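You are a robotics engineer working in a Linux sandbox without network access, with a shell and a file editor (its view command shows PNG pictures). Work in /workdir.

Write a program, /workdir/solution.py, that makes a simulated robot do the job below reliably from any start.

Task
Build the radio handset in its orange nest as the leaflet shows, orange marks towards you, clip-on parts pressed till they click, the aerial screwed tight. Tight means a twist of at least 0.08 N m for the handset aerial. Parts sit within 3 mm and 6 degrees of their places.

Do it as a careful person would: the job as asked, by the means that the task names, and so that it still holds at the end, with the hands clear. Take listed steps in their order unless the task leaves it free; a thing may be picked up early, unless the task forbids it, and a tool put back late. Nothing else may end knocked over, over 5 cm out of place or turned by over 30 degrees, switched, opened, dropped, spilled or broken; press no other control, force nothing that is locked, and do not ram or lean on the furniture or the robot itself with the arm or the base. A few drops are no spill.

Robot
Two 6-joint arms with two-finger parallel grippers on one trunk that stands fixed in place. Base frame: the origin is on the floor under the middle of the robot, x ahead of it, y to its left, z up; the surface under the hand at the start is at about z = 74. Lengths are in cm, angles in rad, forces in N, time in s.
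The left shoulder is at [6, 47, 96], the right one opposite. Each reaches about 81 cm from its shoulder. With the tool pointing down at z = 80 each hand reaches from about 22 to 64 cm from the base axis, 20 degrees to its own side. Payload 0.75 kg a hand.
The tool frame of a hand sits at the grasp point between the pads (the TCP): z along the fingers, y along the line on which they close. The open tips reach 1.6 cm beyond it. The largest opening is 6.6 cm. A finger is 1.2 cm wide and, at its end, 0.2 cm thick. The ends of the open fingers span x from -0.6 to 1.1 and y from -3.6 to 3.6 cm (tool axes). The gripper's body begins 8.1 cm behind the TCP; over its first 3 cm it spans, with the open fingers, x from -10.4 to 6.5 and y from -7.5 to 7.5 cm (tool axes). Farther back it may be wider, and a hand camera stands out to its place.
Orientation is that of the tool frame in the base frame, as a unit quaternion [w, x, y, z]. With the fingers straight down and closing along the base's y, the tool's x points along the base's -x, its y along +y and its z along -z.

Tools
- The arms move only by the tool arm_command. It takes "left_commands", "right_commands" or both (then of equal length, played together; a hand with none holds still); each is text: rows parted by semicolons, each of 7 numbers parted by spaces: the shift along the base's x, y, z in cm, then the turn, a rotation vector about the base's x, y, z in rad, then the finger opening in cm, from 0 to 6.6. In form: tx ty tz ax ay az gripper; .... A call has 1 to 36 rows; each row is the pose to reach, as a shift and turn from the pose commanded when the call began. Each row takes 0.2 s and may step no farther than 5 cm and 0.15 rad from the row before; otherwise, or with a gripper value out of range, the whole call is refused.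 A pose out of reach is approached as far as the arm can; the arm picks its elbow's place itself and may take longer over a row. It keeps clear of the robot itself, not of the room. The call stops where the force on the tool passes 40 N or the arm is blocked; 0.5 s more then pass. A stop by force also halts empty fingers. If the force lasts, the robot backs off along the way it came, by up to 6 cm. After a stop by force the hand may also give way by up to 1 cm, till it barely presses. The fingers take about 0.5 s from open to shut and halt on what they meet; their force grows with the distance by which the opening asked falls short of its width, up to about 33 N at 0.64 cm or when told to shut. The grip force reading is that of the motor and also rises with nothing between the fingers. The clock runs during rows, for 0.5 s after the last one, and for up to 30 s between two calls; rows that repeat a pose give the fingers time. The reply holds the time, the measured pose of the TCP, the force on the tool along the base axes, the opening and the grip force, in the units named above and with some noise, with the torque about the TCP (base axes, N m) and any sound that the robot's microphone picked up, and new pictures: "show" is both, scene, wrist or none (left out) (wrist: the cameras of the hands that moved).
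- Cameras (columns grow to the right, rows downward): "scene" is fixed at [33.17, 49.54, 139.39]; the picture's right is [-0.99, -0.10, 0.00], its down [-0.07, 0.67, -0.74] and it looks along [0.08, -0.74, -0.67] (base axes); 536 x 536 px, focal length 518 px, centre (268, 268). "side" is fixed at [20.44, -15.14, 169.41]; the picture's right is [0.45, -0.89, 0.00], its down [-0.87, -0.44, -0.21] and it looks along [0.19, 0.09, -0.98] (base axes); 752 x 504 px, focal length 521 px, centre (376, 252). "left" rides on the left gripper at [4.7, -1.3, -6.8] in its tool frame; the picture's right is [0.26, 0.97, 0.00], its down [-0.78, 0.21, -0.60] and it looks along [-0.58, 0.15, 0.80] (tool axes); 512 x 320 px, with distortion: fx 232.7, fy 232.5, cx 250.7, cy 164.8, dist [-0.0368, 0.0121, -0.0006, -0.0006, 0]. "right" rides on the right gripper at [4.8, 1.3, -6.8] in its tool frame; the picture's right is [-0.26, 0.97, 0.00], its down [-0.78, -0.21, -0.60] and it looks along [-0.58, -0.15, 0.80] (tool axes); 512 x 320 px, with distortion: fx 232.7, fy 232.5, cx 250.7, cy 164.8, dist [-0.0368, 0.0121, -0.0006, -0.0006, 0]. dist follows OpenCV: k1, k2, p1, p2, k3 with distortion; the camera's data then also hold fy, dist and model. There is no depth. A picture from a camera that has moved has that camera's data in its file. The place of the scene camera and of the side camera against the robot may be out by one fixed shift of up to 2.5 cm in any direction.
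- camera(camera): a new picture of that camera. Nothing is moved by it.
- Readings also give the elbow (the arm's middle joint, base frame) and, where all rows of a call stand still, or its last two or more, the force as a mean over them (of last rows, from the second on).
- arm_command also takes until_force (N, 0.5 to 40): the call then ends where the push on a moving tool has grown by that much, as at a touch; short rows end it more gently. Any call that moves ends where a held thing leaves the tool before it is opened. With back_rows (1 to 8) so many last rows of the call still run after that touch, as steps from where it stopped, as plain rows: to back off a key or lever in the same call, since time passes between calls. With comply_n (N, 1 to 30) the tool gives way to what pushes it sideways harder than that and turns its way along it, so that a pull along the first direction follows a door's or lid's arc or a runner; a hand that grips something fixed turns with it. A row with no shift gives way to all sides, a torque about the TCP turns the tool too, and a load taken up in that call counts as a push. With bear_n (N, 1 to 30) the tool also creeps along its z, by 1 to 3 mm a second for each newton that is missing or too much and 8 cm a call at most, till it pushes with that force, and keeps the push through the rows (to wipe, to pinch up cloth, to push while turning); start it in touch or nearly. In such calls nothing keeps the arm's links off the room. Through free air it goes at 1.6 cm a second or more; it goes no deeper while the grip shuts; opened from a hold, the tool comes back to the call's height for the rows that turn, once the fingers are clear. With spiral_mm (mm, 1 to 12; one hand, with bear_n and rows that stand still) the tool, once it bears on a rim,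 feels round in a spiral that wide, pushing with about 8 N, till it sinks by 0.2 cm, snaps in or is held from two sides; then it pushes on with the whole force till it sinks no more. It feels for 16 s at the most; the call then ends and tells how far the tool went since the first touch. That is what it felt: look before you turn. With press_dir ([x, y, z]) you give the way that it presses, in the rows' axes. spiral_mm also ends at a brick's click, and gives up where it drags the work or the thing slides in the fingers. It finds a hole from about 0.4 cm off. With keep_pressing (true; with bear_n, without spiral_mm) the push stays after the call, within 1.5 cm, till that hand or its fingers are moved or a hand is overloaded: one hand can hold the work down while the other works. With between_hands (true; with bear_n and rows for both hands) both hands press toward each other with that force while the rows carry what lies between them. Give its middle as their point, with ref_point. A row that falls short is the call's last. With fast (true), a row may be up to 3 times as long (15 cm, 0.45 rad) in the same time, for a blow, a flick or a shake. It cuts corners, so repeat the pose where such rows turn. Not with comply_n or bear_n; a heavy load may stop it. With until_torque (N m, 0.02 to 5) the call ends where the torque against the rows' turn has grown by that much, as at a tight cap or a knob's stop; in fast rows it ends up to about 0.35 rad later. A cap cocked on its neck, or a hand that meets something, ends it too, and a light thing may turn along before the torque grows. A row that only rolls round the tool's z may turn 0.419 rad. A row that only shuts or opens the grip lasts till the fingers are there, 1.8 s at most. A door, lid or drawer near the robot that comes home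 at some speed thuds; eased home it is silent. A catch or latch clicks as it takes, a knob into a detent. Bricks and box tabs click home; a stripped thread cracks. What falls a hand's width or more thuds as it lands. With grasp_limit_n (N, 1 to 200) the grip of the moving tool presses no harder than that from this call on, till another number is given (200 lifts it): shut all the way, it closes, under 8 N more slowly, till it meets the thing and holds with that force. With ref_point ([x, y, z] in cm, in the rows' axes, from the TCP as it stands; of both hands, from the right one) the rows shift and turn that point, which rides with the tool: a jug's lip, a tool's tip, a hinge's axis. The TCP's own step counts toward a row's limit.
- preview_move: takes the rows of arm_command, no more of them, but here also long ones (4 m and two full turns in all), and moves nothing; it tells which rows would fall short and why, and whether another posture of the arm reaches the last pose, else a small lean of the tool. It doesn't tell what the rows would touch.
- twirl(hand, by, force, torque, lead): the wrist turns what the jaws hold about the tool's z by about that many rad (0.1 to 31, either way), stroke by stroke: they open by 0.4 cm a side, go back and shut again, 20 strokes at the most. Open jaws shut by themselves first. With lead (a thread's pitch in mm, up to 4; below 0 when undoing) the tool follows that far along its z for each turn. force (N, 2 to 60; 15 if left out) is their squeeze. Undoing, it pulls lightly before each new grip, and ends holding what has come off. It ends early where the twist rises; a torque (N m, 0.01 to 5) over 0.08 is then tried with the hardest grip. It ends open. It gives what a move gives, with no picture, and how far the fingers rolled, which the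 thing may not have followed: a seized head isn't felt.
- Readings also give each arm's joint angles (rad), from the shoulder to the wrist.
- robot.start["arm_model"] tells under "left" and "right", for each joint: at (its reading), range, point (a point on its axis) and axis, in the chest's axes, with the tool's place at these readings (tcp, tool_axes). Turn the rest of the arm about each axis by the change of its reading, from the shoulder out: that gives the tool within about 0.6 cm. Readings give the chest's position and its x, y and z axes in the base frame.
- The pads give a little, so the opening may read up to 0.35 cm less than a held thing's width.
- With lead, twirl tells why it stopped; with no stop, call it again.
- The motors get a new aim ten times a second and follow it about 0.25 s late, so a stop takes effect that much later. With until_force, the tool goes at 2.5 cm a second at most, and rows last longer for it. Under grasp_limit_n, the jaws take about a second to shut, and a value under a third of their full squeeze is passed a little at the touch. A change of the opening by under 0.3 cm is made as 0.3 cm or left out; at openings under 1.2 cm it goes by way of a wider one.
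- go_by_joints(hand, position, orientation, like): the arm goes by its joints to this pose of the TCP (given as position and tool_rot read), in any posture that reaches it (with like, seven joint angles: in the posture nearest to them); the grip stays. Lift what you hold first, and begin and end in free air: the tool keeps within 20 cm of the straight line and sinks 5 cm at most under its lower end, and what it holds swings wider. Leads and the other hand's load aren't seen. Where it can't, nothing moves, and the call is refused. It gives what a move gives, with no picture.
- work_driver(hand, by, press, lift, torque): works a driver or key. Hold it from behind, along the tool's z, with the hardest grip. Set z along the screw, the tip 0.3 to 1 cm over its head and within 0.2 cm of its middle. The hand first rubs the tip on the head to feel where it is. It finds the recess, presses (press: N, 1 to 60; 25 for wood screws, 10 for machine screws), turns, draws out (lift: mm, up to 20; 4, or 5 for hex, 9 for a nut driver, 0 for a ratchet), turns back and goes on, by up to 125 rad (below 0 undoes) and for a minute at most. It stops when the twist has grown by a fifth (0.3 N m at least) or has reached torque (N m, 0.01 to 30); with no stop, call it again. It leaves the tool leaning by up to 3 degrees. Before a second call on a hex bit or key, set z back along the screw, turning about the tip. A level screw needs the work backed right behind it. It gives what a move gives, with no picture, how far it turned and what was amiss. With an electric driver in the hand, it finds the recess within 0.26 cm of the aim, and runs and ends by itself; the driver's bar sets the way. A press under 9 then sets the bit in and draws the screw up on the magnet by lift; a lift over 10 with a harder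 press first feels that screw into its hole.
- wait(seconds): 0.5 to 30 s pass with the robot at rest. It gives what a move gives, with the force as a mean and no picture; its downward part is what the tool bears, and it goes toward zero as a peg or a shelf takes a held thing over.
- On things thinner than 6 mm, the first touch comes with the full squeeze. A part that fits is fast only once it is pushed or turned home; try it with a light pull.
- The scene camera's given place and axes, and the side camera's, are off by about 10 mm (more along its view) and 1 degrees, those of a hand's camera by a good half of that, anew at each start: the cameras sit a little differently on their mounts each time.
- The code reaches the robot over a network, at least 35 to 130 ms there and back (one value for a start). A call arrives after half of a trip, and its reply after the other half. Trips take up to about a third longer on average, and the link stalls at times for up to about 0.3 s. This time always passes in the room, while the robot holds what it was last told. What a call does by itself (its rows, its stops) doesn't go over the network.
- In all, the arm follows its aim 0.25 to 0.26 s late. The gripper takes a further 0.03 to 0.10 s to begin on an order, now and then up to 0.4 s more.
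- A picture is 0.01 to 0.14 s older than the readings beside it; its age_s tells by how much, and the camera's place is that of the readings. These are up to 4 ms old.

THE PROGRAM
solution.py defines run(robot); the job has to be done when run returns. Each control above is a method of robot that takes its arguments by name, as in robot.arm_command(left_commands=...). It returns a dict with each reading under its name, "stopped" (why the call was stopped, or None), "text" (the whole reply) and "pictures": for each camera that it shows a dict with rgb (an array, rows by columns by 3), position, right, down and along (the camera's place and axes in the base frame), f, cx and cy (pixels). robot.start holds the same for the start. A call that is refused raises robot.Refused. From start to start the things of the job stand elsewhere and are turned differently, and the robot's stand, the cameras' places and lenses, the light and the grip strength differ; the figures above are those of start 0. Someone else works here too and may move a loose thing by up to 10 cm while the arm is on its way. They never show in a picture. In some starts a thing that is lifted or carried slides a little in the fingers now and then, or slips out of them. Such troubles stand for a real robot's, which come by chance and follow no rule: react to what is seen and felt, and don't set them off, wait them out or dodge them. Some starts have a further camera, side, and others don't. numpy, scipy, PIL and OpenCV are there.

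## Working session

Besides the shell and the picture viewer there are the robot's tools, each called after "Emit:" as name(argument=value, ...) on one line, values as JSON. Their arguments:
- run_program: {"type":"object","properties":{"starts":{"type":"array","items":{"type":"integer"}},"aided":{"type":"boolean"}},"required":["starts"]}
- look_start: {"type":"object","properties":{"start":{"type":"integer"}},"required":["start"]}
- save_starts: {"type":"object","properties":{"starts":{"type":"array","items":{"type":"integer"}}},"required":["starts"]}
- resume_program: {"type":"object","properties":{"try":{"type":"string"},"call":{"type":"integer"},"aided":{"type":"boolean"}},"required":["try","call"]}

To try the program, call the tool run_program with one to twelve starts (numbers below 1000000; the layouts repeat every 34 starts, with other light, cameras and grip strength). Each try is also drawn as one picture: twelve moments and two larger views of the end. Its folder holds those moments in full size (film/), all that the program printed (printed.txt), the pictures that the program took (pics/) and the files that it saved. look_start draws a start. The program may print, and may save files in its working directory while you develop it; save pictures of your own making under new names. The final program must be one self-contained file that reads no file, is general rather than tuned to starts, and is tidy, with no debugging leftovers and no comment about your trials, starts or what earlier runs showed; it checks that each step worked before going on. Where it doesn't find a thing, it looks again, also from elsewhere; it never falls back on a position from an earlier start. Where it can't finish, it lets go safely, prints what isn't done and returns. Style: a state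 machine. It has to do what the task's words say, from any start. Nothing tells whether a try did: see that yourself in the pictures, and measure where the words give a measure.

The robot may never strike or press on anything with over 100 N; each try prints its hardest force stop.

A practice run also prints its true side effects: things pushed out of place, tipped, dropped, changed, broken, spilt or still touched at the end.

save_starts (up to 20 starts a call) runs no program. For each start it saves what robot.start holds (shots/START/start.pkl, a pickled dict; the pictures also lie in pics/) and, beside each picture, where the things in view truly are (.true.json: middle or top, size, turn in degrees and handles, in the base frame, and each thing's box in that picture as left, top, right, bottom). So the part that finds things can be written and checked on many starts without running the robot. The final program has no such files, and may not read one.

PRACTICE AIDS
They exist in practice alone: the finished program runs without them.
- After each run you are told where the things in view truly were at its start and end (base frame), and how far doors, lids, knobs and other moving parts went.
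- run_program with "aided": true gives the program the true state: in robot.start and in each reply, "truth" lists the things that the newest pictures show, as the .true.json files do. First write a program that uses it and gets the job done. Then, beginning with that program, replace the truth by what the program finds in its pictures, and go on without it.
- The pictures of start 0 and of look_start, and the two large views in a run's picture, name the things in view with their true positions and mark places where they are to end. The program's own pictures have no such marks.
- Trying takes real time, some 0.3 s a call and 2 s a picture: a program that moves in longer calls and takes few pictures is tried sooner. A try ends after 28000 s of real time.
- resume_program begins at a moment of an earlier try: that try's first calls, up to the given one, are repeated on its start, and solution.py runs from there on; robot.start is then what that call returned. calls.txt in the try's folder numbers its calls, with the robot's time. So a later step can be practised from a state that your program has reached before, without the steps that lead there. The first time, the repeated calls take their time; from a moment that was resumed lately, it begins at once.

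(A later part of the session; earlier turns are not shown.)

```bash
cd /workdir && cat src/30_vision.py; cat dev/rv.py; cat dev/x68.py; cat dev/harness.py
```

```text
# ---------------------------------------------------------------- matching shapes to pictures

# What rises across an outline towards the inside of a thing of each paint, as weights of red, green and blue.
RISES = np.array([(0, 0, 0), (-.33, -.33, -.33), (.33, .33, .33), (1, -.2, -.8), (.55, .45, -1), (-.8, 1, -.2),
                  (-.65, -.35, 1), (1, -.6, -.4), (-.8, .1, 1)], np.float32)
# The middle and half width of the hues from orange to red, in degrees.
HUES = ((21, 11), (47, 12), (140, 35), (220, 25), (354, 13))
FARTHEST = 40


class View:
    """One picture, white-balanced, with its lens."""

    def __init__(self, picture):
        rgb = np.asarray(picture['rgb'], np.float32)
        coarse = cv2.resize(rgb, None, fx=0.125, fy=0.125, interpolation=cv2.INTER_AREA).reshape(-1, 3)
        grey = coarse[np.ptp(coarse, axis=1) < 0.3 * coarse.max(axis=1)]
        grey = grey if len(grey) > 50 else coarse
        bright = grey[grey.sum(axis=1) >= np.percentile(grey.sum(axis=1), 70)]
        self.rgb = rgb / np.maximum(np.median(bright, axis=0), 1).astype(np.float32)
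        self.size = np.array(rgb.shape[1::-1])
        self.focal = np.array([picture['f'], picture.get('fy', picture['f'])], float)
        self.middle = np.array([picture['cx'], picture['cy']], float) - PIXEL_ORIGIN
        self.lens = np.array(picture.get('dist', np.zeros(5)), float)
        self.told = frame(squared_up(np.array([picture[k] for k in ('right', 'down', 'along')], float).T),
                          picture['position'])
        self.blocked = np.zeros(rgb.shape[:2], np.uint8)

    def project(self, points):
        """Pixels of points that are given in the camera's axes."""
        flat = points[..., :2] / np.maximum(points[..., 2:], 0.3)
        x, y = flat[..., 0], flat[..., 1]
        k1, k2, p1, p2 = self.lens[:4]
        r2 = np.minimum(x * x + y * y, 3.0)
        scale = 1 + r2 * (k1 + r2 * k2)
        bent = np.stack([x * scale + 2 * p1 * x * y + p2 * (r2 + 2 * x * x),
                         y * scale + 2 * p2 * x * y + p1 * (r2 + 2 * y * y)], -1)
        return bent * self.focal + self.middle

    def rays(self, pixels):
        matrix = np.array([[self.focal[0], 0, self.middle[0]], [0, self.focal[1], self.middle[1]], [0, 0, 1]])
        flat = cv2.undistortPoints(np.asarray(pixels, float).reshape(-1, 1, 2), matrix, self.lens).reshape(-1, 2)
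        return np.c_[flat, np.ones(len(flat))]

    def shows(self, pixels, border=3):
        inside = ((pixels >= border) & (pixels <= self.size - 1 - border)).all(axis=-1)
        spots = np.clip(np.round(pixels), 0, self.size - 1).astype(int)
        return inside & (self.blocked[spots[..., 1], spots[..., 0]] == 0)

    def sample(self, pixels, image=None):
        pixels = np.asarray(pixels, np.float32)
        flat = pixels.reshape(len(pixels), -1, 2)
        out = cv2.remap(self.rgb if image is None else image, flat, None, cv2.INTER_LINEAR, borderMode=cv2.BORDER_REPLICATE)
        return out.reshape(pixels.shape[:-1] + out.shape[2:])

    @cached_property
    def paints(self):
        """For each pixel and paint, how well the one suits the other (0 to 1)."""
        soft = cv2.GaussianBlur(self.rgb, (0, 0), 0.8)
        hue, value = cv2.cvtColor(soft, cv2.COLOR_RGB2HSV)[..., 0], soft.max(axis=2)
        vivid = np.clip((np.ptp(soft, axis=2) / (value + 0.1) - 0.17) / 0.18, 0, 1)
        greys = [np.clip(level / 0.2, 0, 1) * (1 - vivid) for level in (0.62 - value, value - 0.42)]
        tints = [np.clip(1.5 - np.abs((hue - middle + 180) % 360 - 180) / width, 0, 1) * vivid for middle, width in HUES]
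        return np.stack([1 - vivid, *greys, *tints], -1)

    @cached_property
    def slopes(self):
        """The gradient against the local brightness, with a border: its products xx, xy, yy, and what it is for each paint."""
        soft = cv2.GaussianBlur(self.rgb, (0, 0), 1.2)
        level = cv2.GaussianBlur(self.rgb.max(axis=2), (0, 0), 3)[..., None] + 0.15
        dx, dy = (cv2.copyMakeBorder(cv2.Sobel(soft, cv2.CV_32F, *d, scale=0.125) / level, *[FARTHEST] * 4, cv2.BORDER_CONSTANT)
                  for d in ((1, 0), (0, 1)))
        third = np.full(3, 1 / 3, np.float32)
        return ((dx * dx) @ third, (dx * dy) @ third, (dy * dy) @ third), (dx @ RISES.T, dy @ RISES.T)

    @cached_property
    def hidden(self):
        return np.pad(self.blocked > 0, FARTHEST, constant_values=True)


@dataclass
class Edges:
    """The edge points of a shape that a view should show."""
    index: np.ndarray
    points: np.ndarray
    pixels: np.ndarray
    normals: np.ndarray
    paints: np.ndarray
    weights: np.ndarray


@dataclass
class Match:
    """A shape's pose in the camera's axes, the share and number of edge points that agree, and their information."""
    pose: np.ndarray
    share: float = 0.0
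    count: float = 0.0
    information: np.ndarray = field(default_factory=lambda: np.zeros((6, 6)))


def visible_edges(view, shape, pose, screens=(), most=700):
    """screens are other (shape, pose) that may stand in front."""
    table, eye = shape.table, inverse(pose)[:3, 3]
    sight = unit(eye - table[:, :3])
    one, other = (sight * table[:, 6:9]).sum(axis=1), (sight * table[:, 9:12]).sum(axis=1)
    crease = table[:, 12]
    outline = ((one > 0) != (other > 0)) & (crease >= 0)
    keep = outline | ((crease > 0) & (one > 0.05) & (other > 0.05)) | ((crease < 0) & (one > -crease))
    keep &= np.abs((sight * table[:, 3:6]).sum(axis=1)) < 0.95
    seen = apply(pose, table[:, :3])
    index = np.flatnonzero(keep & (seen[:, 2] > 2) & view.shows(view.project(seen)))
    index = index[::1 + len(index) // (3 * most)]
    index = index[~shape.hides(eye, table[index, :3] + 0.02 * sight[index])]
    for screen, place in screens:
        back = inverse(place)
        index = index[~screen.hides(back[:3, 3], apply(back, seen[index]), grow=0.1)]
    index = index[::1 + len(index) // most]
    rows, seen = table[index], seen[index]
    pixels = view.project(seen)
    along = view.project(seen + 0.01 * rows[:, 3:6] @ pose[:3, :3].T) - pixels
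    normals = unit(along[:, ::-1] * [1, -1])
    outward = np.where(crease[index, None] < 0, rows[:, 9:12], rows[:, 6:9] + rows[:, 9:12])
    normals *= np.sign(((view.project(seen + 0.01 * outward @ pose[:3, :3].T) - pixels) * normals).sum(axis=1, keepdims=True))
    bounding = outline[index] | (crease[index] < 0)
    return Edges(index, rows[:, :3], pixels, normals, rows[:, 13].astype(int) * bounding,
                 np.where(bounding, 1.0, 0.5 * crease[index]))


def edge_strength(plain, rise, paints):
    """How well a gradient along the outward normal, of this size and this rise of the paint, suits an edge."""
    return np.where(paints[:, None] > 0, np.maximum(0.3 * plain - rise, 0), plain)


def edge_offsets(view, edges, reach):
    """How far along its normal each edge truly lies, and how clear it is (0 to 1)."""
    step = 0.5 if reach < 4 else 1.0
    across = np.arange(-np.ceil(reach / step) * step - 1.5, np.ceil(reach / step) * step + 1.51, step)
    normals = edges.normals[:, None, None]
    spots = (edges.pixels[:, None, None] + across[None, :, None, None] * normals
             + np.array([-1.5, -0.5, 0.5, 1.5])[None, None, :, None] * normals[..., ::-1] * [1, -1])
    colours = view.sample(spots).mean(axis=2)
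    span = int(round(2 / step))
    level = colours.max(axis=2).mean(axis=1)[:, None, None] + 0.15
    slope = (colours[:, span:] - colours[:, :-span]) / level
    strength = edge_strength(np.linalg.norm(slope, axis=2) / np.sqrt(3), (slope @ RISES[edges.paints, :, None])[..., 0], edges.paints)
    before, here, after = strength[:, :-2], strength[:, 1:-1], strength[:, 2:]
    places = across[span // 2 + 1:-span // 2 - 1]
    peaks = np.where((here >= before) & (here > after), here, 0)
    best = (np.sqrt(peaks) * np.exp(-0.5 * (places / reach) ** 2)).argmax(axis=1)
    pick = np.arange(len(best)), best
    bend = np.minimum(before[pick] - 2 * here[pick] + after[pick], -1e-6)
    offsets = places[best] + step * np.clip(0.5 * (before[pick] - after[pick]) / bend, -0.5, 0.5)
    clear = np.clip((peaks[pick] - 0.025) / 0.07, 0, 1)
    return offsets, clear * view.shows(edges.pixels + offsets[:, None] * edges.normals, 2)


def edge_jacobian(view, edges, pose):
    """How each edge moves along its normal as the pose is nudged."""
    seen = apply(pose, edges.points)
    scaled = edges.normals * view.focal / seen[:, 2:]
    pull = np.c_[scaled, -(scaled * seen[:, :2]).sum(axis=1) / seen[:, 2]] @ pose[:3, :3]
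    return np.c_[np.cross(edges.points, pull), pull]


def firmness(pose, axes, turns, shifts, about=(0, 0, 0)):
    """Information that holds a pose within these spreads, along axes (given like the pose), about a point of its own."""
    own = pose[:3, :3].T @ axes
    mix = np.zeros((6, 6))
    mix[:3, :3] = mix[3:, 3:] = own.T
    mix[3:, :3] = own.T @ np.cross(np.eye(3), np.asarray(about, float)).T
    return mix.T @ np.diag(1 / np.square(np.r_[np.broadcast_to(turns, 3), np.broadcast_to(shifts, 3)])) @ mix


def refine(view, shape, pose, prior, firm, screens=(), reaches=(6, 4, 2.5, 1.5, 1.5)):
    """Moves the pose till the shape's edges lie on the picture's, held towards the prior by firm."""
    match = Match(pose)
    for reach in reaches:
        edges = visible_edges(view, shape, pose, screens)
        if len(edges.index) < 8:
            return Match(pose)
        offsets, clear = edge_offsets(view, edges, reach)
        jacobian = edge_jacobian(view, edges, pose)
        pulled, step = gap(pose, prior), np.zeros(6)
        spread = 0.5 + 0.2 * reach
        for width in (1.5 * reach, reach, max(0.6 * reach, 1.0)):
            left = offsets - jacobian @ step
            weights = clear * edges.weights / (1 + (2 * left / width) ** 2) ** 2 / spread ** 2
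            information = jacobian.T @ (jacobian * weights[:, None])
            step = np.linalg.solve(information + firm, jacobian.T @ (weights * offsets) + firm @ pulled)
        pose = nudge(pose, step)
        agree = (edges.weights * clear * np.exp(-0.5 * ((offsets - jacobian @ step) / 0.7) ** 2)).sum()
        match = Match(pose, agree / edges.weights.sum(), agree, information)
    return match


def slide_search(view, shape, pose, radius, screens=()):
    """The best fit among sideways shifts by up to radius pixels, as (score, pose)."""
    edges = visible_edges(view, shape, pose, screens, most=130)
    if len(edges.index) < 8:
        return 0.0, pose
    radius = int(min(radius, FARTHEST))
    step = 2 if radius < 20 else 3
    span = np.arange(-(radius // step) * step, radius + 1, step)
    moves = np.stack(np.meshgrid(span, span), -1).reshape(-1, 2)
    strides = [1, view.hidden.shape[1]]
    cells = ((np.round(edges.pixels).astype(int) + FARTHEST) @ strides)[:, None] + moves @ strides
    (xx, xy, yy), (dx, dy) = view.slopes
    x, y = edges.normals.T.astype(np.float32)[..., None]
    plain = np.sqrt(np.abs(x * x * xx.take(cells) + 2 * x * y * xy.take(cells) + y * y * yy.take(cells)))
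    painted = cells * len(RISES) + edges.paints[:, None]
    strength = np.tanh(edge_strength(plain, x * dx.take(painted) + y * dy.take(painted), edges.paints) / 0.05)
    scores = edges.weights @ np.where(view.hidden.take(cells), 0.2, strength) / edges.weights.sum()
    best = (scores - 0.04 * (moves ** 2).sum(axis=1) / radius ** 2).argmax()
    middle = apply(pose, edges.points).mean(axis=0)
    ray = view.rays(view.project(middle) + moves[best])[0]
    return scores[best], shift(*(ray * middle[2] - middle)) @ pose


def lettering(view, pose):
    """Whether the battery's label reads the right way round at this pose, from -1 to 1: its upper line is the longer one."""
    ink = lattice((-1.5, -0.9), (0.4, 0.7), (1.68, 1.68), 0.1)
    pixels = view.project(apply(pose, np.stack([ink, ink * [-1, -1, 1] - 0.28 * X])))
    if unit(inverse(pose)[:3, 3] - ink[0])[2] < 0.3 or not view.shows(pixels).all():
        return 0.0
    red, _, blue = view.sample(pixels).mean(axis=1).T
    return np.clip(5 * (blue / (red + 0.01)) @ [1, -1], -1, 1)


def bore(view, shape, pose):
    """Whether the end of a knob that faces the eye looks as it should, from -1 to 1: the lower one is hollow, and so darker inside."""
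    facing = unit(inverse(pose)[:3, 3] - shape.centre)[2]
    circle = spins(2, np.arange(12) * np.pi / 6)[..., 0]
    end, radius = (2 * shape.centre, 0.39) if facing > 0 else (0 * Z, 0.47)
    pixels = view.project(apply(pose, end + np.stack([0.12 * circle, radius * circle])))
    if not view.shows(pixels).all():
        return 0.0
    middle, rim = view.sample(pixels).max(axis=2)
    closed = np.clip((np.median(middle) / (np.percentile(rim, 20) + 0.005) - 0.85) / 0.12, -1, 1)
    return closed * np.sign(facing) * np.clip(5 * abs(facing) - 1, 0, 1)


def paint_agreement(view, shape, pose, screens=()):
    """How well the shape's paints are seen where they should be (0 to 1); None where none is in view."""
    dots, eye = np.array(shape.dots).reshape(-1, 7), inverse(pose)[:3, 3]
    sight, seen = unit(eye - dots[:, :3]), apply(pose, dots[:, :3])
    shown = ((sight * dots[:, 3:6]).sum(axis=1) > 0.2) & view.shows(view.project(seen))
    shown &= ~shape.hides(eye, dots[:, :3] + 0.05 * dots[:, 3:6])
    for screen, place in screens:
        back = inverse(place)
        shown &= ~screen.hides(back[:3, 3], apply(back, seen))
    if not shown.any():
        return None
    columns, rows = np.round(view.project(seen[shown])).astype(int).T
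    paints = dots[shown, 6].astype(int)
    suits = view.paints[rows, columns, paints]
    return np.mean([suits[paints == paint].mean() for paint in np.unique(paints)])
# rv.py RUN ck view... : replays views from a checkpoint
from ck import *
import glob,json
from PIL import Image
def hv(job,run,k):
    d=pickle.load(open(f'/workdir/runs/{run}/v{k:03d}.pkl','rb'));h=job.worker.hands[d['side']]
    J=[(f,json.load(open(f))['position']) for f in glob.glob(f'/workdir/runs/{run}/pics/*{d["side"]}.json')]
    g=min(J,key=lambda j:np.abs(np.subtract(j[1],d['meta']['position'])).sum())[0][:-4]+'png'
    h.arm.joints=d['joints'];h.arm.width=d['width']
    return h.view({'pictures':{h.side:{**d['meta'],'rgb':np.array(Image.open(g).convert('RGB'))}}})
def fix(job):
    job.scene.nest.fitted=True
    for b in job.scene.named.values(): b.clear_share=0.7 if b.name=='crystal' else .58
    return job
if __name__=='__main__':
    run=sys.argv[1];job=fix(ck(run,int(sys.argv[2])))
    for k in sys.argv[3:]:
        t=time.process_time();job.worker.see(hv(job,run,int(k)),job.part);print('cpu %.1f'%(time.process_time()-t))
from harness import *
def flipmove(w,part,rest,homes=None):
    sc=w.scene;pl=Planner(part,list(w.hands.values()));rel=sc.relief(without=[part])
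    first=pl.rate_askew(part.pose,rel)
    ends=pl.stops(rel,homes or pl.HOMES[1],[rest])
    direct=min((pl.link(first,e) for e in ends),key=lambda m:m.cost)
    if direct.cost<22: return [direct]
    mids=pl.stops(rel,pl.HOMES[0],[r for r in part.falls if abs(r[2,0])>.99]+list(part.rests))
    heads=[pl.link(first,m) for m in mids];o=np.argsort([h.cost for h in heads])[:150]
    ch=min(((heads[a],pl.link(mids[a],e)) for a in o for e in ends),key=pl.price)
    if np.isfinite(pl.price(ch)): return ch
    a=min(range(len(mids)),key=lambda a:heads[a].cost+(0 if abs(mids[a].pose[2,0])>.99 else 10));return [heads[a]]
def flip(job,name,rest,homes=None):
    w=job.worker;part=job.scene.named[name];job.part=part
    for k in range(4):
        if part.known and part.pose[2,:3]@rest[2]>.99: break
        note('== FLIP',name,'call',job.robot.n,'t',round(job.robot.t),'cpu',round(time.process_time()))
        try:
            if not part.sure and not w.inspect(part): note('lost');return
            ch=flipmove(w,part,rest,homes);job.move=m=ch[0]
            note('   plan',[(m.side,round(float(m.cost),1),round(float(np.degrees(np.arcsin(m.drop[2,0])))),m.target[2,:3].round(1)) for m in ch])
            if not np.isfinite(m.cost): return
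            h=job.hand=w.use(m.side)
            if not w.take(h,part,m): continue
            w.lift(h);w.put_down(h,m);part.sure=True
            t=job.robot.truth[name];note('   truth',t['centre'],t['yaw'],t['tilt'],part.middle.round(1))
        except Setback as e:
            note('>> ',e);job.recover()
            if not part.known: return
    vs=[]
    for k in range(3):
        vs.append(w.close_look(part,part.pose,vs));w.see(vs[-1],part)
    part.last_seen=part.middle;save(job,Step.CHOOSE,job.robot.n);note('   saved',job.robot.n)
def go(robot,todo):
    robot=Tap(robot);job=Job(robot);pickle.dump(robot.start,open('start.pkl','wb'));TAP[0]=robot
    job.survey();versus(job);save(job,Step.CHOOSE,robot.n)
    for name,k in todo:
        try: flip(job,name,job.scene.named[name].falls[k])
        except Exception: note(traceback.format_exc())
import sys,os; sys.path.insert(0,'/workdir/dev')
from common import *
import lib,traceback,builtins
def _note(*w):
    with open('notes.txt','a') as f: print(*w,file=f)
lib.note=note=_note
lib.print=lambda *w:(_note('>>',*w),builtins.print(*w) if 'fitted.' not in w[0] else None)
class Tap:
    def __init__(s,robot,n=0,start=None): s._r=robot;s.n=n;s.start=start or robot.start;s.Refused=robot.Refused;s.truth={};s.t=0;s.grab(robot.start)
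    def grab(s,r):
        s.t=r.get('t',s.t)
        for t in r.get('truth') or []:
            if t['name'] in NAMES: s.truth[NAMES[t['name']]]=t
    def __getattr__(s,k):
        f=getattr(s._r,k)
        def g(**a):
            try: r=f(**a)
            except s.Refused as e: s.n+=1;note('   REFUSED',e);raise
            s.n+=1;s.grab(r)
            with open('replies.txt','a') as f_: print('#',s.n,k,{x:y for x,y in a.items() if 'commands' not in x},'\n'+'\n'.join(l for l in r['text'].split('\n') if not l.startswith(('chest','truth')))[:1500],file=f_)
            with open('bat.txt','a') as f_:
                tr={NAMES.get(t['name']):t for t in r.get('truth') or []}
                if 'case' in tr: print(s.n,round(s.t,1),k[:4],*[(*tr[n]['centre'],tr[n]['yaw'],tr[n]['tilt']) for n in('case','battery') if n in tr],file=f_)
            if r.get('stopped'): note('   STOP',r['stopped'][:90])
            if r.get('heard'): note('   HEARD',r['heard'])
            return r
        return g
SHAPES={'nest':nest_shape(),**{p.name:p.shape for p in kit()}}
def save(job,step,tag):
    ids={id(b.shape):b.name for b in job.scene.named.values()};ids[id(job.robot)]='robot';ids.update({id(h.arm.reply):'reply' for h in job.worker.hands.values()})
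    class P(pickle.Pickler):
        def persistent_id(s,o): return ids.get(id(o))
    with open(f'ck_{tag}.pkl','wb') as f: P(f).dump((job,step.name,job.robot.truth))
def load(path,robot):
    class U(pickle.Unpickler):
        def persistent_load(s,k): return robot if k=='robot' else robot._r.start if k=='reply' else SHAPES[k]
    job,step,tr=U(open(path,'rb')).load()
    for p in [Body('nest',SHAPES['nest'],2,(UPRIGHT,)),*kit()]:
        b=job.scene.named[p.name]
        for k,v in p.__dict__.items():
            if k in('seat','entry','holds','slack','faint','clear_share','falls','rests') or k not in b.__dict__: b.__dict__[k]=v
    job.__dict__.setdefault('recoveries',0);job.__dict__.setdefault('misfit',False);job.__dict__.setdefault('tight',False);job.__dict__.setdefault('undone_clip',False);job.__dict__.setdefault('dead_ends',0);job.__dict__.setdefault('failed_picks',0);job.scene.nest.fitted=True;job.__dict__.setdefault('unclipped',[]);[(h.arm.__dict__.setdefault('popped',False),h.__dict__.setdefault('load_shares',[])) for h in job.worker.hands.values()]
    robot.truth={**tr,**robot.truth};return job,Step[step]
TAP=[None]
_take=Scene.take_in
def take_in(self,view,only=None):
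    pri={b.name:view.sees(b) for b in self.others(view,None)}
    m=_take(self,view,only)
    if TAP[0]:
        pickle.dump(dict(joints=view.joints,side=view.hand.side,mount=view.hand.calibration.mount,width=view.width,cam=view.pose,prior=pri,post={b.name:view.sees(b) for b in self.others(view,None)},merits={b.name:x for b,x in m.items()},held=view.hand.load and view.hand.load.name,meta=view.meta),open('v%03d.pkl'%view.call,'wb'))
        note('   [v%03d]'%view.call)
    return m
Scene.take_in=take_in
_init=HandView.__init__
def init(self,picture,hand,width): _init(self,picture,hand,width);self.meta={k:v for k,v in picture.items() if k!='rgb'};self.call=TAP[0].n if TAP[0] else 0
HandView.__init__=init
def versus(job):
    out=[]
    for p in job.scene.parts:
        t=job.robot.truth.get(p.name)
        if t and p.known: out.append('%s %s'%(p.name,(p.middle-t['centre']).round(1)))
        else: out.append(p.name+' ?')
    note('   vs truth',' '.join(out))
def play(robot,run=None,call=0,until=None,step=None):
    if run:
        src=f'/workdir/runs/{run}';robot=Tap(robot,call,pickle.load(open(src+'/start.pkl','rb')));job,at=load(f'{src}/ck_{call}.pkl',robot)
    else:
        robot=Tap(robot);job,at=Job(robot),Step.SURVEY
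    step=Step[step] if step else at
    pickle.dump(robot.start,open('start.pkl','wb'));TAP[0]=robot
    while step is not Step.DONE:
        if step.name!='CHOOSE': note('==',step.name,job.part.name if job.part else '','call',robot.n,'t',round(robot.t),'cpu',round(time.process_time()))
        if step.name not in('PLAN','VERIFY'): save(job,step,robot.n)
        if until and until(job,step): break
        before=step
        try: step=job.advance(step)
        except Exception: note(traceback.format_exc());builtins.print('CRASH',traceback.format_exc()[-200:]);return
        if before.name=='SURVEY': versus(job)
        if before.name=='VERIFY' and (t:=robot.truth.get(job.part.name)): note('   truth',t['centre'],t['yaw'],t['tilt'])
```

```bash
cd /workdir && cat src/75_order.py src/80_build.py; cat build.sh
```

```text
# ---------------------------------------------------------------- what to move next


class Foreman:
    """Chooses the next move: that of the part that is due, unless another has to be shifted first."""

    def __init__(self, scene, hands):
        self.scene, self.hands = scene, list(hands.values())
        self.outlooks = {}

    def loose(self):
        return [part for part in self.scene.parts if not part.fitted]

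    def relief_for(self, part):
        """How things will stand when the part is due, but for the loose ones."""
        index = self.scene.parts.index(part)
        return self.scene.relief(without=self.scene.parts[index:], fitted=self.scene.parts[:index])

    def chain(self, part, slack):
        """The moves that take the due part to its seat, or any other there by way of a free place on the table."""
        scene, later = self.scene, None if part is self.loose()[0] else self.relief_for(part)
        return Planner(part, self.hands, slack).chain(part.pose, scene.relief(without=[part]), scene.seat_of(part), later)

    def gets_shut_in(self, part):
        """Whether the part can be taken up now, but hardly once the handset has grown."""
        if np.linalg.norm(part.middle - self.scene.nest.middle) > 20:
            return False
        planner, (place, later) = Planner(part, self.hands), self.outlooks.get(part, (np.zeros(3), 0))
        if np.linalg.norm(place - part.middle) > 0.7:
            _, later = self.outlooks[part] = part.middle, planner.ease(part.pose, self.relief_for(part))
        return later > 12 and planner.ease(part.pose, self.scene.relief(without=self.loose())) < min(later - 6, 30)

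    def in_the_way(self, part, slack):
        """The loose parts that make it hard to take this one up or to fit it, the worst first."""
        planner, seat = Planner(part, self.hands, slack), self.scene.seat_of(part)

        def hardship(*gone):
            relief = self.scene.relief(without=[part, *gone])
            return min(planner.ease(part.pose, relief), 50) + min(planner.rate(seat, relief, seat=True).costs.min(), 50)

        def distance(other):
            points = apply(other.pose, other.shape.table[::8, :3])
            return min(np.linalg.norm(points - place, axis=1).min() for place in (part.middle, seat[:3, 3]))

        def gain(other):
            needed = hardship(*(set(near) - {other})) > best + 1
            return now - min(hardship(other), now - 1) + 0.5 * needed - 0.01 * distance(other)

        near = sorted((other for other in self.loose() if other is not part and other.known and distance(other) < 13), key=distance)
        now, best = hardship(), hardship(*near)
        if best > now - planner.REGRASP:
            return []
        return sorted(near, key=gain, reverse=True)

    def moves_for(self, part, spared):
        """The part and its moves, or one that is in its way and the moves of that; None if there is no way."""
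        for slack in (1.0, 0.3, 0.05):
            chain = self.chain(part, slack)
            if not chain or sum(move.cost for move in chain) > 16:
                for other in self.in_the_way(part, slack)[:3]:
                    if other not in spared and (moves := self.chain(other, slack)):
                        return other, moves
            if chain:
                return part, chain
        return None

    def next_moves(self, spared=()):
        """A part, and the moves that take it to its seat, if there is a way; the spared parts are not shifted before they are due."""
        due, *later = self.loose()
        if due.caught:
            planner = Planner(due, self.hands, 0.5)
            seat = planner.rate(due.pose, self.scene.relief(without=[due]), seat=True)
            return due, [move for move in [planner.link(seat, seat)] if np.isfinite(move.cost)]
        urgent = [part for part in later if part.known and part not in spared and self.gets_shut_in(part)]
        for part in (*urgent, due):
            if found := self.moves_for(part, spared):
                return found
        return due, []
# ---------------------------------------------------------------- the job


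class Step(Enum):
    SURVEY = auto()
    CHOOSE = auto()
    SEARCH = auto()
    LOCATE = auto()
    PLAN = auto()
    PICK = auto()
    LAY = auto()
    INSERT = auto()
    TURN_OVER = auto()
    SCREW = auto()
    RELEASE = auto()
    PRESS = auto()
    VERIFY = auto()
    REVIEW = auto()
    PRESS_AGAIN = auto()
    RECOVER = auto()
    FINISH = auto()
    DONE = auto()


class Job:
    """The state machine. Each step is a method that gives the next step, or raises a setback."""

    MOST_SETBACKS, MOST_PICKS, MOST_SEARCHES, MOST_DEAD_ENDS = 40, 16, 6, 6

    def __init__(self, robot):
        self.robot, self.worker = robot, Worker(robot)
        self.scene, self.foreman = self.worker.scene, Foreman(self.worker.scene, self.worker.hands)
        self.part = self.move = self.hand = None
        self.surveyed = self.last_move = self.home = self.tight = self.undone_clip = self.misfit = False
        self.setbacks = self.recoveries = self.dead_ends = self.failed_picks = 0
        self.picks, self.searches, self.unclipped = Counter(), Counter(), []

    def advance(self, step):
        try:
            return getattr(self, step.name.lower())()
        except (Setback, self.robot.Refused) as trouble:
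            print(f'Setback in {step.name}: {trouble}')
            self.setbacks += 1
            self.misfit |= step is Step.INSERT and self.hand.holding
            if step in (Step.PICK, Step.INSERT, Step.SCREW):
                self.part.mishaps.append(self.part.pose @ self.move.reach if step is Step.PICK else self.hand.pose)
            return Step.RECOVER if self.setbacks < self.MOST_SETBACKS else Step.FINISH

    def survey(self):
        worker = self.worker
        for hand in worker.hands.values():
            hand.arm.regain()
        views = [view for side in SIDES for view in worker.calibrate(side)]
        bench = worker.finder.region()
        worker.pick_out(worker.look_over(bench, 24, views, 12), self.scene.parts, bench)
        self.surveyed = True
        return Step.CHOOSE

    def choose(self):
        """What has to be found out before the next move. A part that is not due yet may stay lost for now."""
        loose = self.foreman.loose()
        if self.unclipped:
            return Step.PRESS_AGAIN
        if not loose or self.misfit or any(hand.arm.popped for hand in self.worker.hands.values()):
            return Step.REVIEW
        for self.part in loose:
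            if self.part.known and self.part.doubted:
                return Step.LOCATE
        self.part = loose[0]
        if self.picks[self.part] >= self.MOST_PICKS or not self.part.known and self.searches[self.part] >= self.MOST_SEARCHES:
            return Step.FINISH
        if not self.part.known or any(not part.known and self.searches[part] < 2 for part in loose):
            return Step.SEARCH
        return Step.PLAN if self.part.sure else Step.LOCATE

    def search(self):
        lost = [part for part in self.foreman.loose() if not part.known]
        self.searches.update(lost)
        self.worker.search(lost, max(self.searches[part] for part in lost))
        self.worker.false_leads = [(part, place) for part, place in self.worker.false_leads if part.known]
        return Step.CHOOSE

    def locate(self):
        part = self.part
        if self.worker.inspect(part):
            self.searches[part] = 0
            part.caught &= np.linalg.norm(self.scene.offset(part) * [3, 3, 0, 1, 1, 0.3]) < 0.6
        else:
            self.give_up_place(f'The {part.name} is not where it was thought to be.')
        return Step.CHOOSE

    def give_up_place(self, reason):
        """The part is to be sought anew, and first elsewhere."""
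        print(reason)
        self.worker.false_leads.append((self.part, self.part.middle))
        self.scene.lose(self.part)
        self.failed_picks = 0

    def plan(self):
        self.part, moves = self.foreman.next_moves({part for part, count in self.picks.items() if count > 3})
        note('   plan', self.part.name, [(move.side, round(float(move.cost), 1), round(float(np.degrees(np.arcsin(move.drop[2, 0]))))) for move in moves])
        self.dead_ends += not moves
        if self.dead_ends >= self.MOST_DEAD_ENDS:
            return Step.FINISH
        if (not moves or self.failed_picks >= 3) and self.part.merit < 0.58:
            self.give_up_place(f'The {self.part.name} cannot be taken from where it seems to be.')
            return Step.CHOOSE
        if not moves:
            return Step.LOCATE
        self.move, self.last_move = moves[0], len(moves) == 1
        return Step.PICK if self.part.sure else Step.LOCATE

    def pick(self):
        self.picks[self.part] += 1
        self.failed_picks += 1
        self.hand = self.worker.hands[self.move.side]
        if not self.worker.take(self.worker.use(self.move.side), self.part, self.move):
            return Step.CHOOSE
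        self.failed_picks = 0
        if self.part.caught:
            return Step.SCREW
        self.worker.lift(self.hand)
        return Step.INSERT if self.last_move else Step.LAY

    def lay(self):
        self.worker.put_down(self.hand, self.move)
        return Step.CHOOSE

    def insert(self):
        self.home = False
        try:
            self.worker.seek(self.hand, self.move)
        except Setback:
            if not (self.hand.holding and self.hand.arm.clicked):
                raise
        self.home = self.part.joint == 'loose' or self.part.joint == 'clip' and self.hand.arm.clicked
        return Step.TURN_OVER if self.part.name == 'crystal' and not (self.home or self.hand.wedged) else Step.RELEASE

    def turn_over(self):
        self.worker.turn_over(self.hand, self.move.grasp)
        return Step.CHOOSE

    def screw(self):
        self.tight, self.home = self.worker.screw(self.hand), True
        return Step.RELEASE

    def release(self):
        """A thread that has only caught is gripped anew, in the way that is best for turning."""
        self.worker.leave(self.hand)
        return Step.VERIFY if self.home else Step.CHOOSE if self.part.caught else Step.PRESS

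    def press(self):
        try:
            self.worker.push(self.hand, self.part)
        except Setback:
            if not self.hand.arm.clicked:
                raise
            self.worker.come_free(self.hand, self.move)
        self.home = self.hand.arm.clicked
        if self.part.name == 'crystal' and not self.home:
            self.part.stands_on_its_head()
            self.part.sure = True
            return Step.CHOOSE
        return Step.VERIFY

    def verify(self):
        """A click shows that a clip is home; any other part has to be seen at its seat."""
        part = self.part
        part.fitted = self.home and (part.joint == 'clip' or self.worker.sits(part))
        if not part.fitted:
            part.sure = False
            raise Setback(f'the {part.name} is not home')
        print(f'The {part.name} is fitted.')
        return Step.CHOOSE

    def review(self):
        """Looks the handset over: at the end, when a part would not go in, and after a pop, which tells of a clip come undone."""
        self.misfit = False
        missing, popped = self.worker.missing(self.scene.exposed), False
        for hand in self.worker.hands.values():
            popped, hand.arm.popped = popped or hand.arm.popped, False
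        for part in missing:
            print(f'The {part.name} is no longer at its seat.')
            self.scene.lose(part)
        if popped and not missing:
            clips = [part for part in self.scene.exposed if part.joint == 'clip']
            self.unclipped, self.undone_clip = clips[-1:] + clips, True
        return Step.CHOOSE if self.unclipped or self.foreman.loose() else Step.FINISH

    def press_again(self):
        """Presses on one clip after the other, the last one fitted first and last, till the one that came undone clicks."""
        self.hand.arm.clicked = False
        self.worker.push(self.worker.use(self.hand.side), self.unclipped.pop())
        if self.hand.arm.clicked:
            self.unclipped, self.undone_clip = [], False
        return Step.CHOOSE

    def recover(self):
        self.recoveries += 1
        for hand in self.worker.hands.values():
            if self.recoveries > 2:
                self.worker.set_down(hand)
            self.worker.come_free(hand, self.move)
        self.recoveries = 0
        return Step.CHOOSE if self.surveyed else Step.SURVEY

    def finish(self):
        worker = self.worker
        for side, hand in worker.hands.items():
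            for action in (lambda: worker.come_free(hand, self.move), lambda: worker.set_down(hand), lambda: worker.park(side)):
                with suppress(Setback, self.robot.Refused):
                    action()
        undone = [part.name for part in self.foreman.loose()]
        if undone:
            print(f'Not fitted: {", ".join(undone)}.')
        elif not self.tight:
            print('All parts are fitted, but the aerial was not felt to be tight.')
        elif self.undone_clip:
            print('All parts are fitted, but a clip that came undone was not heard to click again.')
        else:
            print('The handset is built.')
        return Step.DONE


def run(robot):
    job, step = Job(robot), Step.SURVEY
    while step is not Step.DONE:
        step = job.advance(step)
#!/bin/bash
# usage: build.sh [final|dev] ; always writes dev/lib.py and tmp/final.py (notes stripped)
cd /workdir
python3 - "$@" <<'P'
import glob,sys,re
txt='\n\n\n'.join(open(f).read().strip('\n') for f in sorted(glob.glob('src/*.py')))+'\n'
open('dev/lib.py','w').write(txt)
fin=txt.replace("def note(*words):\n    print(*words)\n\n\n","")
fin=re.sub(r'(?m)^ *(if not part.known: )?note\(.*\)\n','',fin)
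fin=re.sub(r'(?m)^.*# DEV\n','',fin)
assert 'note(' not in fin
compile(fin,'final','exec');open('tmp/final.py','w').write(fin)
if sys.argv[1:]==['final']: open('solution.py','w').write(fin)
if sys.argv[1:]==['dev']: open('solution.py','w').write("import sys; sys.path.insert(0,'/workdir/dev')\nfrom harness import *\ndef run(robot): play(robot)\n")
P
```

```bash
cd /workdir && sed -n 92,130p src/70_work.py; cat src/50_plan.py
```

```text
        return part.nearest(target, like @ part.local) @ inverse(part.local)

    def let_go(self, hand, play, bearing=0.0):
        """Opens the fingers with the arm at ease, or still bearing down a little, lest it pull a clip open as it springs back."""
        hand.arm.lean = np.zeros(6)
        hand.press(TIP * Z, bearing)
        hand.grip(min(WIDEST, hand.arm.width + 0.2 + 2 * play))
        hand.load = None

    def put_down(self, hand, move):
        part = hand.load
        view = hand.travel(raised(self.tool_for(hand, move.target, move.drop), 1.5), self.scene.relief(), look=True)
        hand.may_have_slid(0.5)
        self.see(view, part)
        goal = self.tool_for(hand, move.target, move.drop)
        hand.glide(raised(goal, -0.15), hand.SLOW)
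        note('   miss', hand.miss(goal).round(2))
        pose = part.pose
        self.let_go(hand, PLAY)
        self.scene.lay(part, pose)
        part.sure = self.see(hand.glide(hand.pose @ shift(z=-STANDOFF), look=True), part) > 0.4 and not part.faint

    def put_aside(self, hand, grasp):
        """Lays the load down as it is held, where it is easiest to take on to its seat from."""
        part, relief = hand.load, self.scene.relief()
        held = Planner(part, [hand], 0.5, [Grasp(inverse(part.local), grasp.width, grasp.hold, 0.0)])
        steady = part.rests + (UPSIDE_DOWN,) * (part.name == 'crystal')
        ways = (steady, 0.0), (steady, 0.3), (part.falls, 0.0), (steady, 0.7), ([part.pose[:3, :3]], 1.2)
        for (rests, height), homes in product(ways, held.HOMES):
            moves = [move for stop in held.stops(relief, homes, rests, height) if np.isfinite((move := held.link(stop, stop)).cost)]
            if moves:
                break
        else:
            raise Setback(f'there is nowhere to lay the {part.name} down')
        onward = Planner(part, list(self.hands.values()))
        seat = onward.rate(self.scene.seat_of(part), relief, seat=True)
        self.put_down(hand, min(moves, key=lambda move: move.cost / 2 + min(onward.link(onward.rate(move.target, relief), seat).cost, 30)))

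    def turn_over(self, hand, grasp):
# ---------------------------------------------------------------- planning grasps

PLAY, SEAT_PLAY, STANDOFF = 0.5, 0.3, 3.8
SKEWS = np.radians([0, -12, 12, -25, 25, -35, 35, -45, 45])
# For fingertips, fingers and body: the margin kept sideways, and the least and an ample height over things.
CLEARANCES = ((0.06, 0.1, 0.3), (0.35, 0.3, 1.0), (0.9, 0.6, 4.0))


@dataclass
class Grasp:
    """The tool's pose in a part's axes, the width between the pads, and what speaks against it."""
    pose: np.ndarray
    width: float
    hold: Hold
    cost: float


@cache
def grasps_of(part):
    """Ways to hold a part; most of those that its symmetry makes of them are left out."""
    grasps = []
    for hold in part.holds:
        spans, found = np.array(hold.spans), []
        width, middle = np.ptp(spans[hold.axis]), spans.mean(axis=1)
        spans[hold.axis] = middle[hold.axis]
        face = lattice(*spans, 0.1)
        area = np.prod(np.delete(np.ptp(spans, axis=1), hold.axis)) / len(face)
        sides, arc = ((1, -1), 360 / part.symmetry) if hold.axis == 2 or part.symmetry == 1 else ((1,), 360)
        for side, angle, point, depth in product(sides, np.radians(np.arange(0, arc, 7.5)), hold.points, (-0.2, 0.0, 0.2, 0.45, 0.8)):
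            across = side * np.eye(3)[hold.axis]
            forward = turn(angle * across) @ np.eye(3)[hold.axis - 1]
            rotation = np.c_[np.cross(across, forward), across, forward]
            pose = frame(rotation, point - rotation @ [PAD_X, 0, TIP - depth])
            x, _, z = apply(inverse(pose), face).T
            covered = area * ((z < TIP) & (z > 0) & (np.abs(x - PAD_X) < 0.5 + 0.25 * (TIP - z))).sum()
            if covered > 0.22:
                cost = hold.cost + 0.5 / covered + 0.12 * (point[0] - part.shape.centre[0]) ** 2
                found += [Grasp(spun(pose, yaw, middle), width, hold, cost) for yaw in hold.yaws]
        gripper = placed(np.array([grasp.pose for grasp in found]), np.vstack(gripper_points(width + 0.1, width + 2 * PLAY)))
        grasps += [grasp for grasp, touches in zip(found, part.shape.holds(gripper, grow=0.02).any(axis=1)) if not touches]
    return grasps


class Relief:
    """How high things stand over the table. Round the bench, leaflets and other kits are taken to rise, except up to where a part lies."""

    CELL, CORNER, CELLS = 0.125, np.array([12.0, -62.0]), np.array([640, 992])

    def __init__(self, nest, things, clearings):
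        self.nest, self.level = nest, nest[2]
        self.xs, self.ys = ((self.CORNER[k] + self.CELL * np.arange(self.CELLS[k])).astype(np.float32) for k in (0, 1))
        x, y = self.xs[:, None] - np.float32(nest[0]), self.ys - np.float32(nest[1])
        ground = np.maximum(np.clip(2 * (x - 15), 0, 27), np.clip(np.maximum(y - 34.5, -48 - y), 0, 9))
        for place, radius in clearings:
            if place[0] + radius > nest[0] + 15 or place[1] + radius > nest[1] + 34.5:
                ahead, aside = self.xs[:, None] - np.float32(place[0]), self.ys - np.float32(place[1])
                away = np.hypot(np.maximum(0, ahead), np.maximum(0, aside) if place[1] < nest[1] - 15 else aside)
                ground = np.minimum(ground, 2 * np.maximum(0, away - np.float32(radius)))
        self.heights, self.grown = ground + np.float32(self.level), {}
        for shape, pose in things:
            for corners in shape.corners:
                corners = apply(pose, corners)
                cells = self.cells(corners)
                low, high = cells.min(axis=0), cells.max(axis=0) + 1
                window = self.heights[low[0]:high[0], low[1]:high[1]]
                outline = cv2.convexHull((cells - low)[:, ::-1].astype(np.int32))
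                np.maximum(window, cv2.fillConvexPoly(np.zeros_like(window), outline, float(corners[:, 2].max())), out=window)

    def cells(self, points):
        return np.clip(((points[..., :2] - self.CORNER) / self.CELL).astype(int), 0, self.CELLS - 1)

    def height(self, points, margin):
        """How high the highest thing within the margin of each point stands."""
        if margin not in self.grown:
            size = 2 * int(np.ceil(margin / self.CELL)) + 1
            self.grown[margin] = cv2.dilate(self.heights, cv2.getStructuringElement(cv2.MORPH_ELLIPSE, (size, size)))
        cells = self.cells(points)
        return self.grown[margin][cells[..., 0], cells[..., 1]]

    def headroom(self, poses, points, margin):
        """For each pose, the least height of the points over all that lies within the margin of them."""
        points = placed(poses, points)
        return (points[..., 2] - self.height(points, margin)).min(axis=1)

    def crowding(self, tools, width, opening, slack=1.0, standoff=0.0):
        """What speaks against tool poses for want of room, also so far before them; without bound where there is none."""
        cost = np.zeros(len(tools))
        for points, (margin, least, ample) in zip(gripper_points(round(width, 1), round(opening, 1)), CLEARANCES):
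            left = np.isfinite(cost)
            room = self.headroom(tools[left], points, margin * slack)
            if ample > 1 and standoff:
                room = np.minimum(room, self.headroom(tools[left] @ shift(z=-standoff), points, margin * slack))
            cost[left] += np.where(room > least * slack, 3 * np.maximum(0, 1 - room / ample) ** 2, np.inf)
        return cost

    @cached_property
    def space(self):
        """How far each place on the bench is from its edge and from the nearest thing."""
        free = (self.heights < self.level + 0.1) & (self.xs[:, None] > self.nest[0] - 20.5) & (self.ys > self.nest[1] - 28)
        return self.CELL * cv2.distanceTransform(free.astype(np.uint8), cv2.DIST_L2, 5)


@dataclass
class Rating:
    """For a part at a pose, and for each hand and grasp: the cost of holding it so, the tool's pose and its opening."""
    pose: np.ndarray
    costs: np.ndarray
    tools: np.ndarray
    openings: np.ndarray


@dataclass
class Move:
    """One hand takes a part up with the tool at reach (the part's axes), and to the target with the tool at drop."""
    side: str
    grasp: Grasp
    reach: np.ndarray
    opening: float
    target: np.ndarray
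    drop: np.ndarray
    cost: float


class Planner:
    """Finds the cheapest chain of grasps that takes a part to its seat, by way of free places on the table if need be."""

    REGRASP = 7.0
    # Where parts are best laid down, and where else: x from the nest, y from the robot.
    HOMES = (((-13, 0), (-13, 16), (-13, -16)), ((-2, 22), (-2, -20), (-13, 28), (-13, -26)))

    def __init__(self, part, hands, slack=1.0, grasps=None):
        self.part, self.hands, self.slack, self.grasps = part, hands, slack, grasps or grasps_of(part)
        self.poses = np.array([grasp.pose for grasp in self.grasps])
        self.widths = np.array([grasp.width for grasp in self.grasps])
        self.costs = np.array([grasp.cost for grasp in self.grasps])
        self.firm = np.array([grasp.hold.firm for grasp in self.grasps])

    def rate(self, pose, relief, seat=False, skews=(0.0,)):
        """With skews, the fingers may also meet the part askew and turn it as they close."""
        turns = self.part.turns()
        tools = (pose @ turns)[:, None] @ self.poses
        pads = tools[..., :3, :3] @ [PAD_X, 0, TIP - 0.5] + tools[..., :3, 3]
        tools = np.concatenate([frame(turn(skew * Z)) @ tools for skew in skews])
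        tools[..., :3, 3] = np.tile(pads, (len(skews), 1, 1)) - tools[..., :3, :3] @ [PAD_X, 0, TIP - 0.5]
        skew = np.abs(np.repeat(skews, len(turns)))[:, None] + 0 * self.widths
        spans = self.widths / np.cos(skew) + 1.6 * np.tan(skew)
        possible = (np.abs(tools[..., 2, 1]) < 0.22) & (tools[..., 2, 2] < -0.5) & (spans < WIDEST - 0.6)
        possible &= self.firm | (not seat)
        openings = np.minimum(spans + 2 * (SEAT_PLAY if seat else PLAY * (0.5 + 0.5 * self.slack)), WIDEST)
        these = tools[possible]
        tilt = np.arcsin(these[:, 2, 0])
        joints, cost = map(np.array, zip(*(hand.postures(these, 6 if seat else 2) for hand in self.hands)))
        if self.part.caught:
            cost += 3 * np.abs(tilt) / np.maximum(np.sin(joints[..., 4]), 0.1)
        cost += np.where(tilt < 0, 4.0 if seat else 2.5, 2.0) * tilt ** 2 + 12 * skew[possible]
        for tool in self.part.mishaps:
            near = np.linalg.norm((these - tool)[:, :3, 3], axis=1) < 5
            cost += 3 * near * (np.einsum('nij,ij->n', these[:, :3, :3], tool[:3, :3]) > 2.93)
        sizes = np.c_[np.broadcast_to(self.widths, possible.shape)[possible], openings[possible]]
        for size in np.unique(sizes, axis=0):
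            left = (sizes == size).all(axis=1) & np.isfinite(cost).any(axis=0)
            cost[:, left] += relief.crowding(these[left], *size, self.slack, 0 if seat else STANDOFF)
        costs = np.full((len(cost), *possible.shape), np.inf)
        costs[:, possible] = cost
        if self.part.caught:
            costs = sum(np.minimum(np.roll(costs, k, axis=1), np.inf if abs(k) < 2 else 15) for k in range(-3, 4)) / 7
        best = costs.argmin(axis=1), np.arange(len(self.grasps))
        return Rating(pose, costs.min(axis=1), tools[best], openings[best])

    def rate_askew(self, pose, relief):
        rating = self.rate(pose, relief, skews=SKEWS[:5])
        return rating if (rating.costs + self.costs).min() < 14 else self.rate(pose, relief, skews=SKEWS)

    def ease(self, pose, relief):
        """The least cost of taking the part up from this pose."""
        return (self.rate_askew(pose, relief).costs + self.costs).min()

    def stops(self, relief, homes, rests, height=0.0):
        """Ratings of the poses in which the part could be laid down, on the free places nearest to some homes."""
        part, poses = self.part, []
        places = relief.nest + lattice((-19, 12), (-26, 32), (0, 0), 1.0)
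        block = part.shape.block(1.5)
        ways = [np.hypot(places[:, 0] - max(relief.nest[0] + x, 31), places[:, 1] - y) for x, y in homes]
        for rest in rests:
            for yaw in np.radians(range(0, 360 // part.symmetry if abs(rest[2, 2]) > 0.99 else 360, 15)):
                pose = part.resting(turn(yaw * Z) @ rest, height * Z)
                footprint = np.unique(apply(pose, block).round(1) * [1, 1, 0], axis=0)
                room = relief.space[tuple(relief.cells(places[:, None] + footprint).T)].min(axis=0)
                cost = np.where(room > 0.8, 4 * np.maximum(0, 2.8 - room), np.inf)
                cost += 10 * np.maximum(0, 28.5 - places[:, 0] - footprint[:, 0].min())
                poses += [shift(*places[k]) @ pose for k in {(cost + way).argmin() for way in ways} if np.isfinite(cost[k])]
        return [self.rate(pose, relief) for pose in poses]

    def link(self, source, target):
        costs = source.costs + target.costs + self.costs
        hand, index = best = np.unravel_index(costs.argmin(), costs.shape)
        return Move(self.hands[hand].side, self.grasps[index], inverse(source.pose) @ source.tools[best], source.openings[best],
                    target.pose, target.tools[best], costs[best])

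    def chain(self, source, relief, seat, later=None):
        """The moves, or none where there is no way; given a later relief, the part is to wait on the table till then."""
        last = self.rate(seat, later or relief, seat=True)
        chains = [] if later else [[self.link(self.rate(source, relief), last)]]
        if chains and chains[0][0].cost < self.REGRASP + 4:
            return chains[0]
        first = self.rate_askew(source, relief)
        if not np.isfinite(first.costs.min() + last.costs.min()):
            return []
        stops = []
        for homes in self.HOMES:
            stops += self.stops(relief, homes, self.part.stands(source))
            heads, tails = [self.link(first, stop) for stop in stops], [self.link(stop, last) for stop in stops]
            chains += zip(heads, tails)
            if min(map(self.price, chains), default=np.inf) > 2 * self.REGRASP + 8:
                cheapest = [np.argsort([move.cost for move in moves])[:40] for moves in (heads, tails)]
                chains += [(heads[a], self.link(stops[a], stops[b]), tails[b]) for a, b in product(*cheapest)]
            if min(map(self.price, chains), default=np.inf) < first.costs.min() + last.costs.min() + 2 * self.REGRASP + 8:
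                break
        best = min(chains, key=self.price, default=[])
        return list(best) if np.isfinite(self.price(best)) else []

    def price(self, chain):
        return sum(move.cost for move in chain) + self.REGRASP * (len(chain) - 1) if chain else np.inf
```

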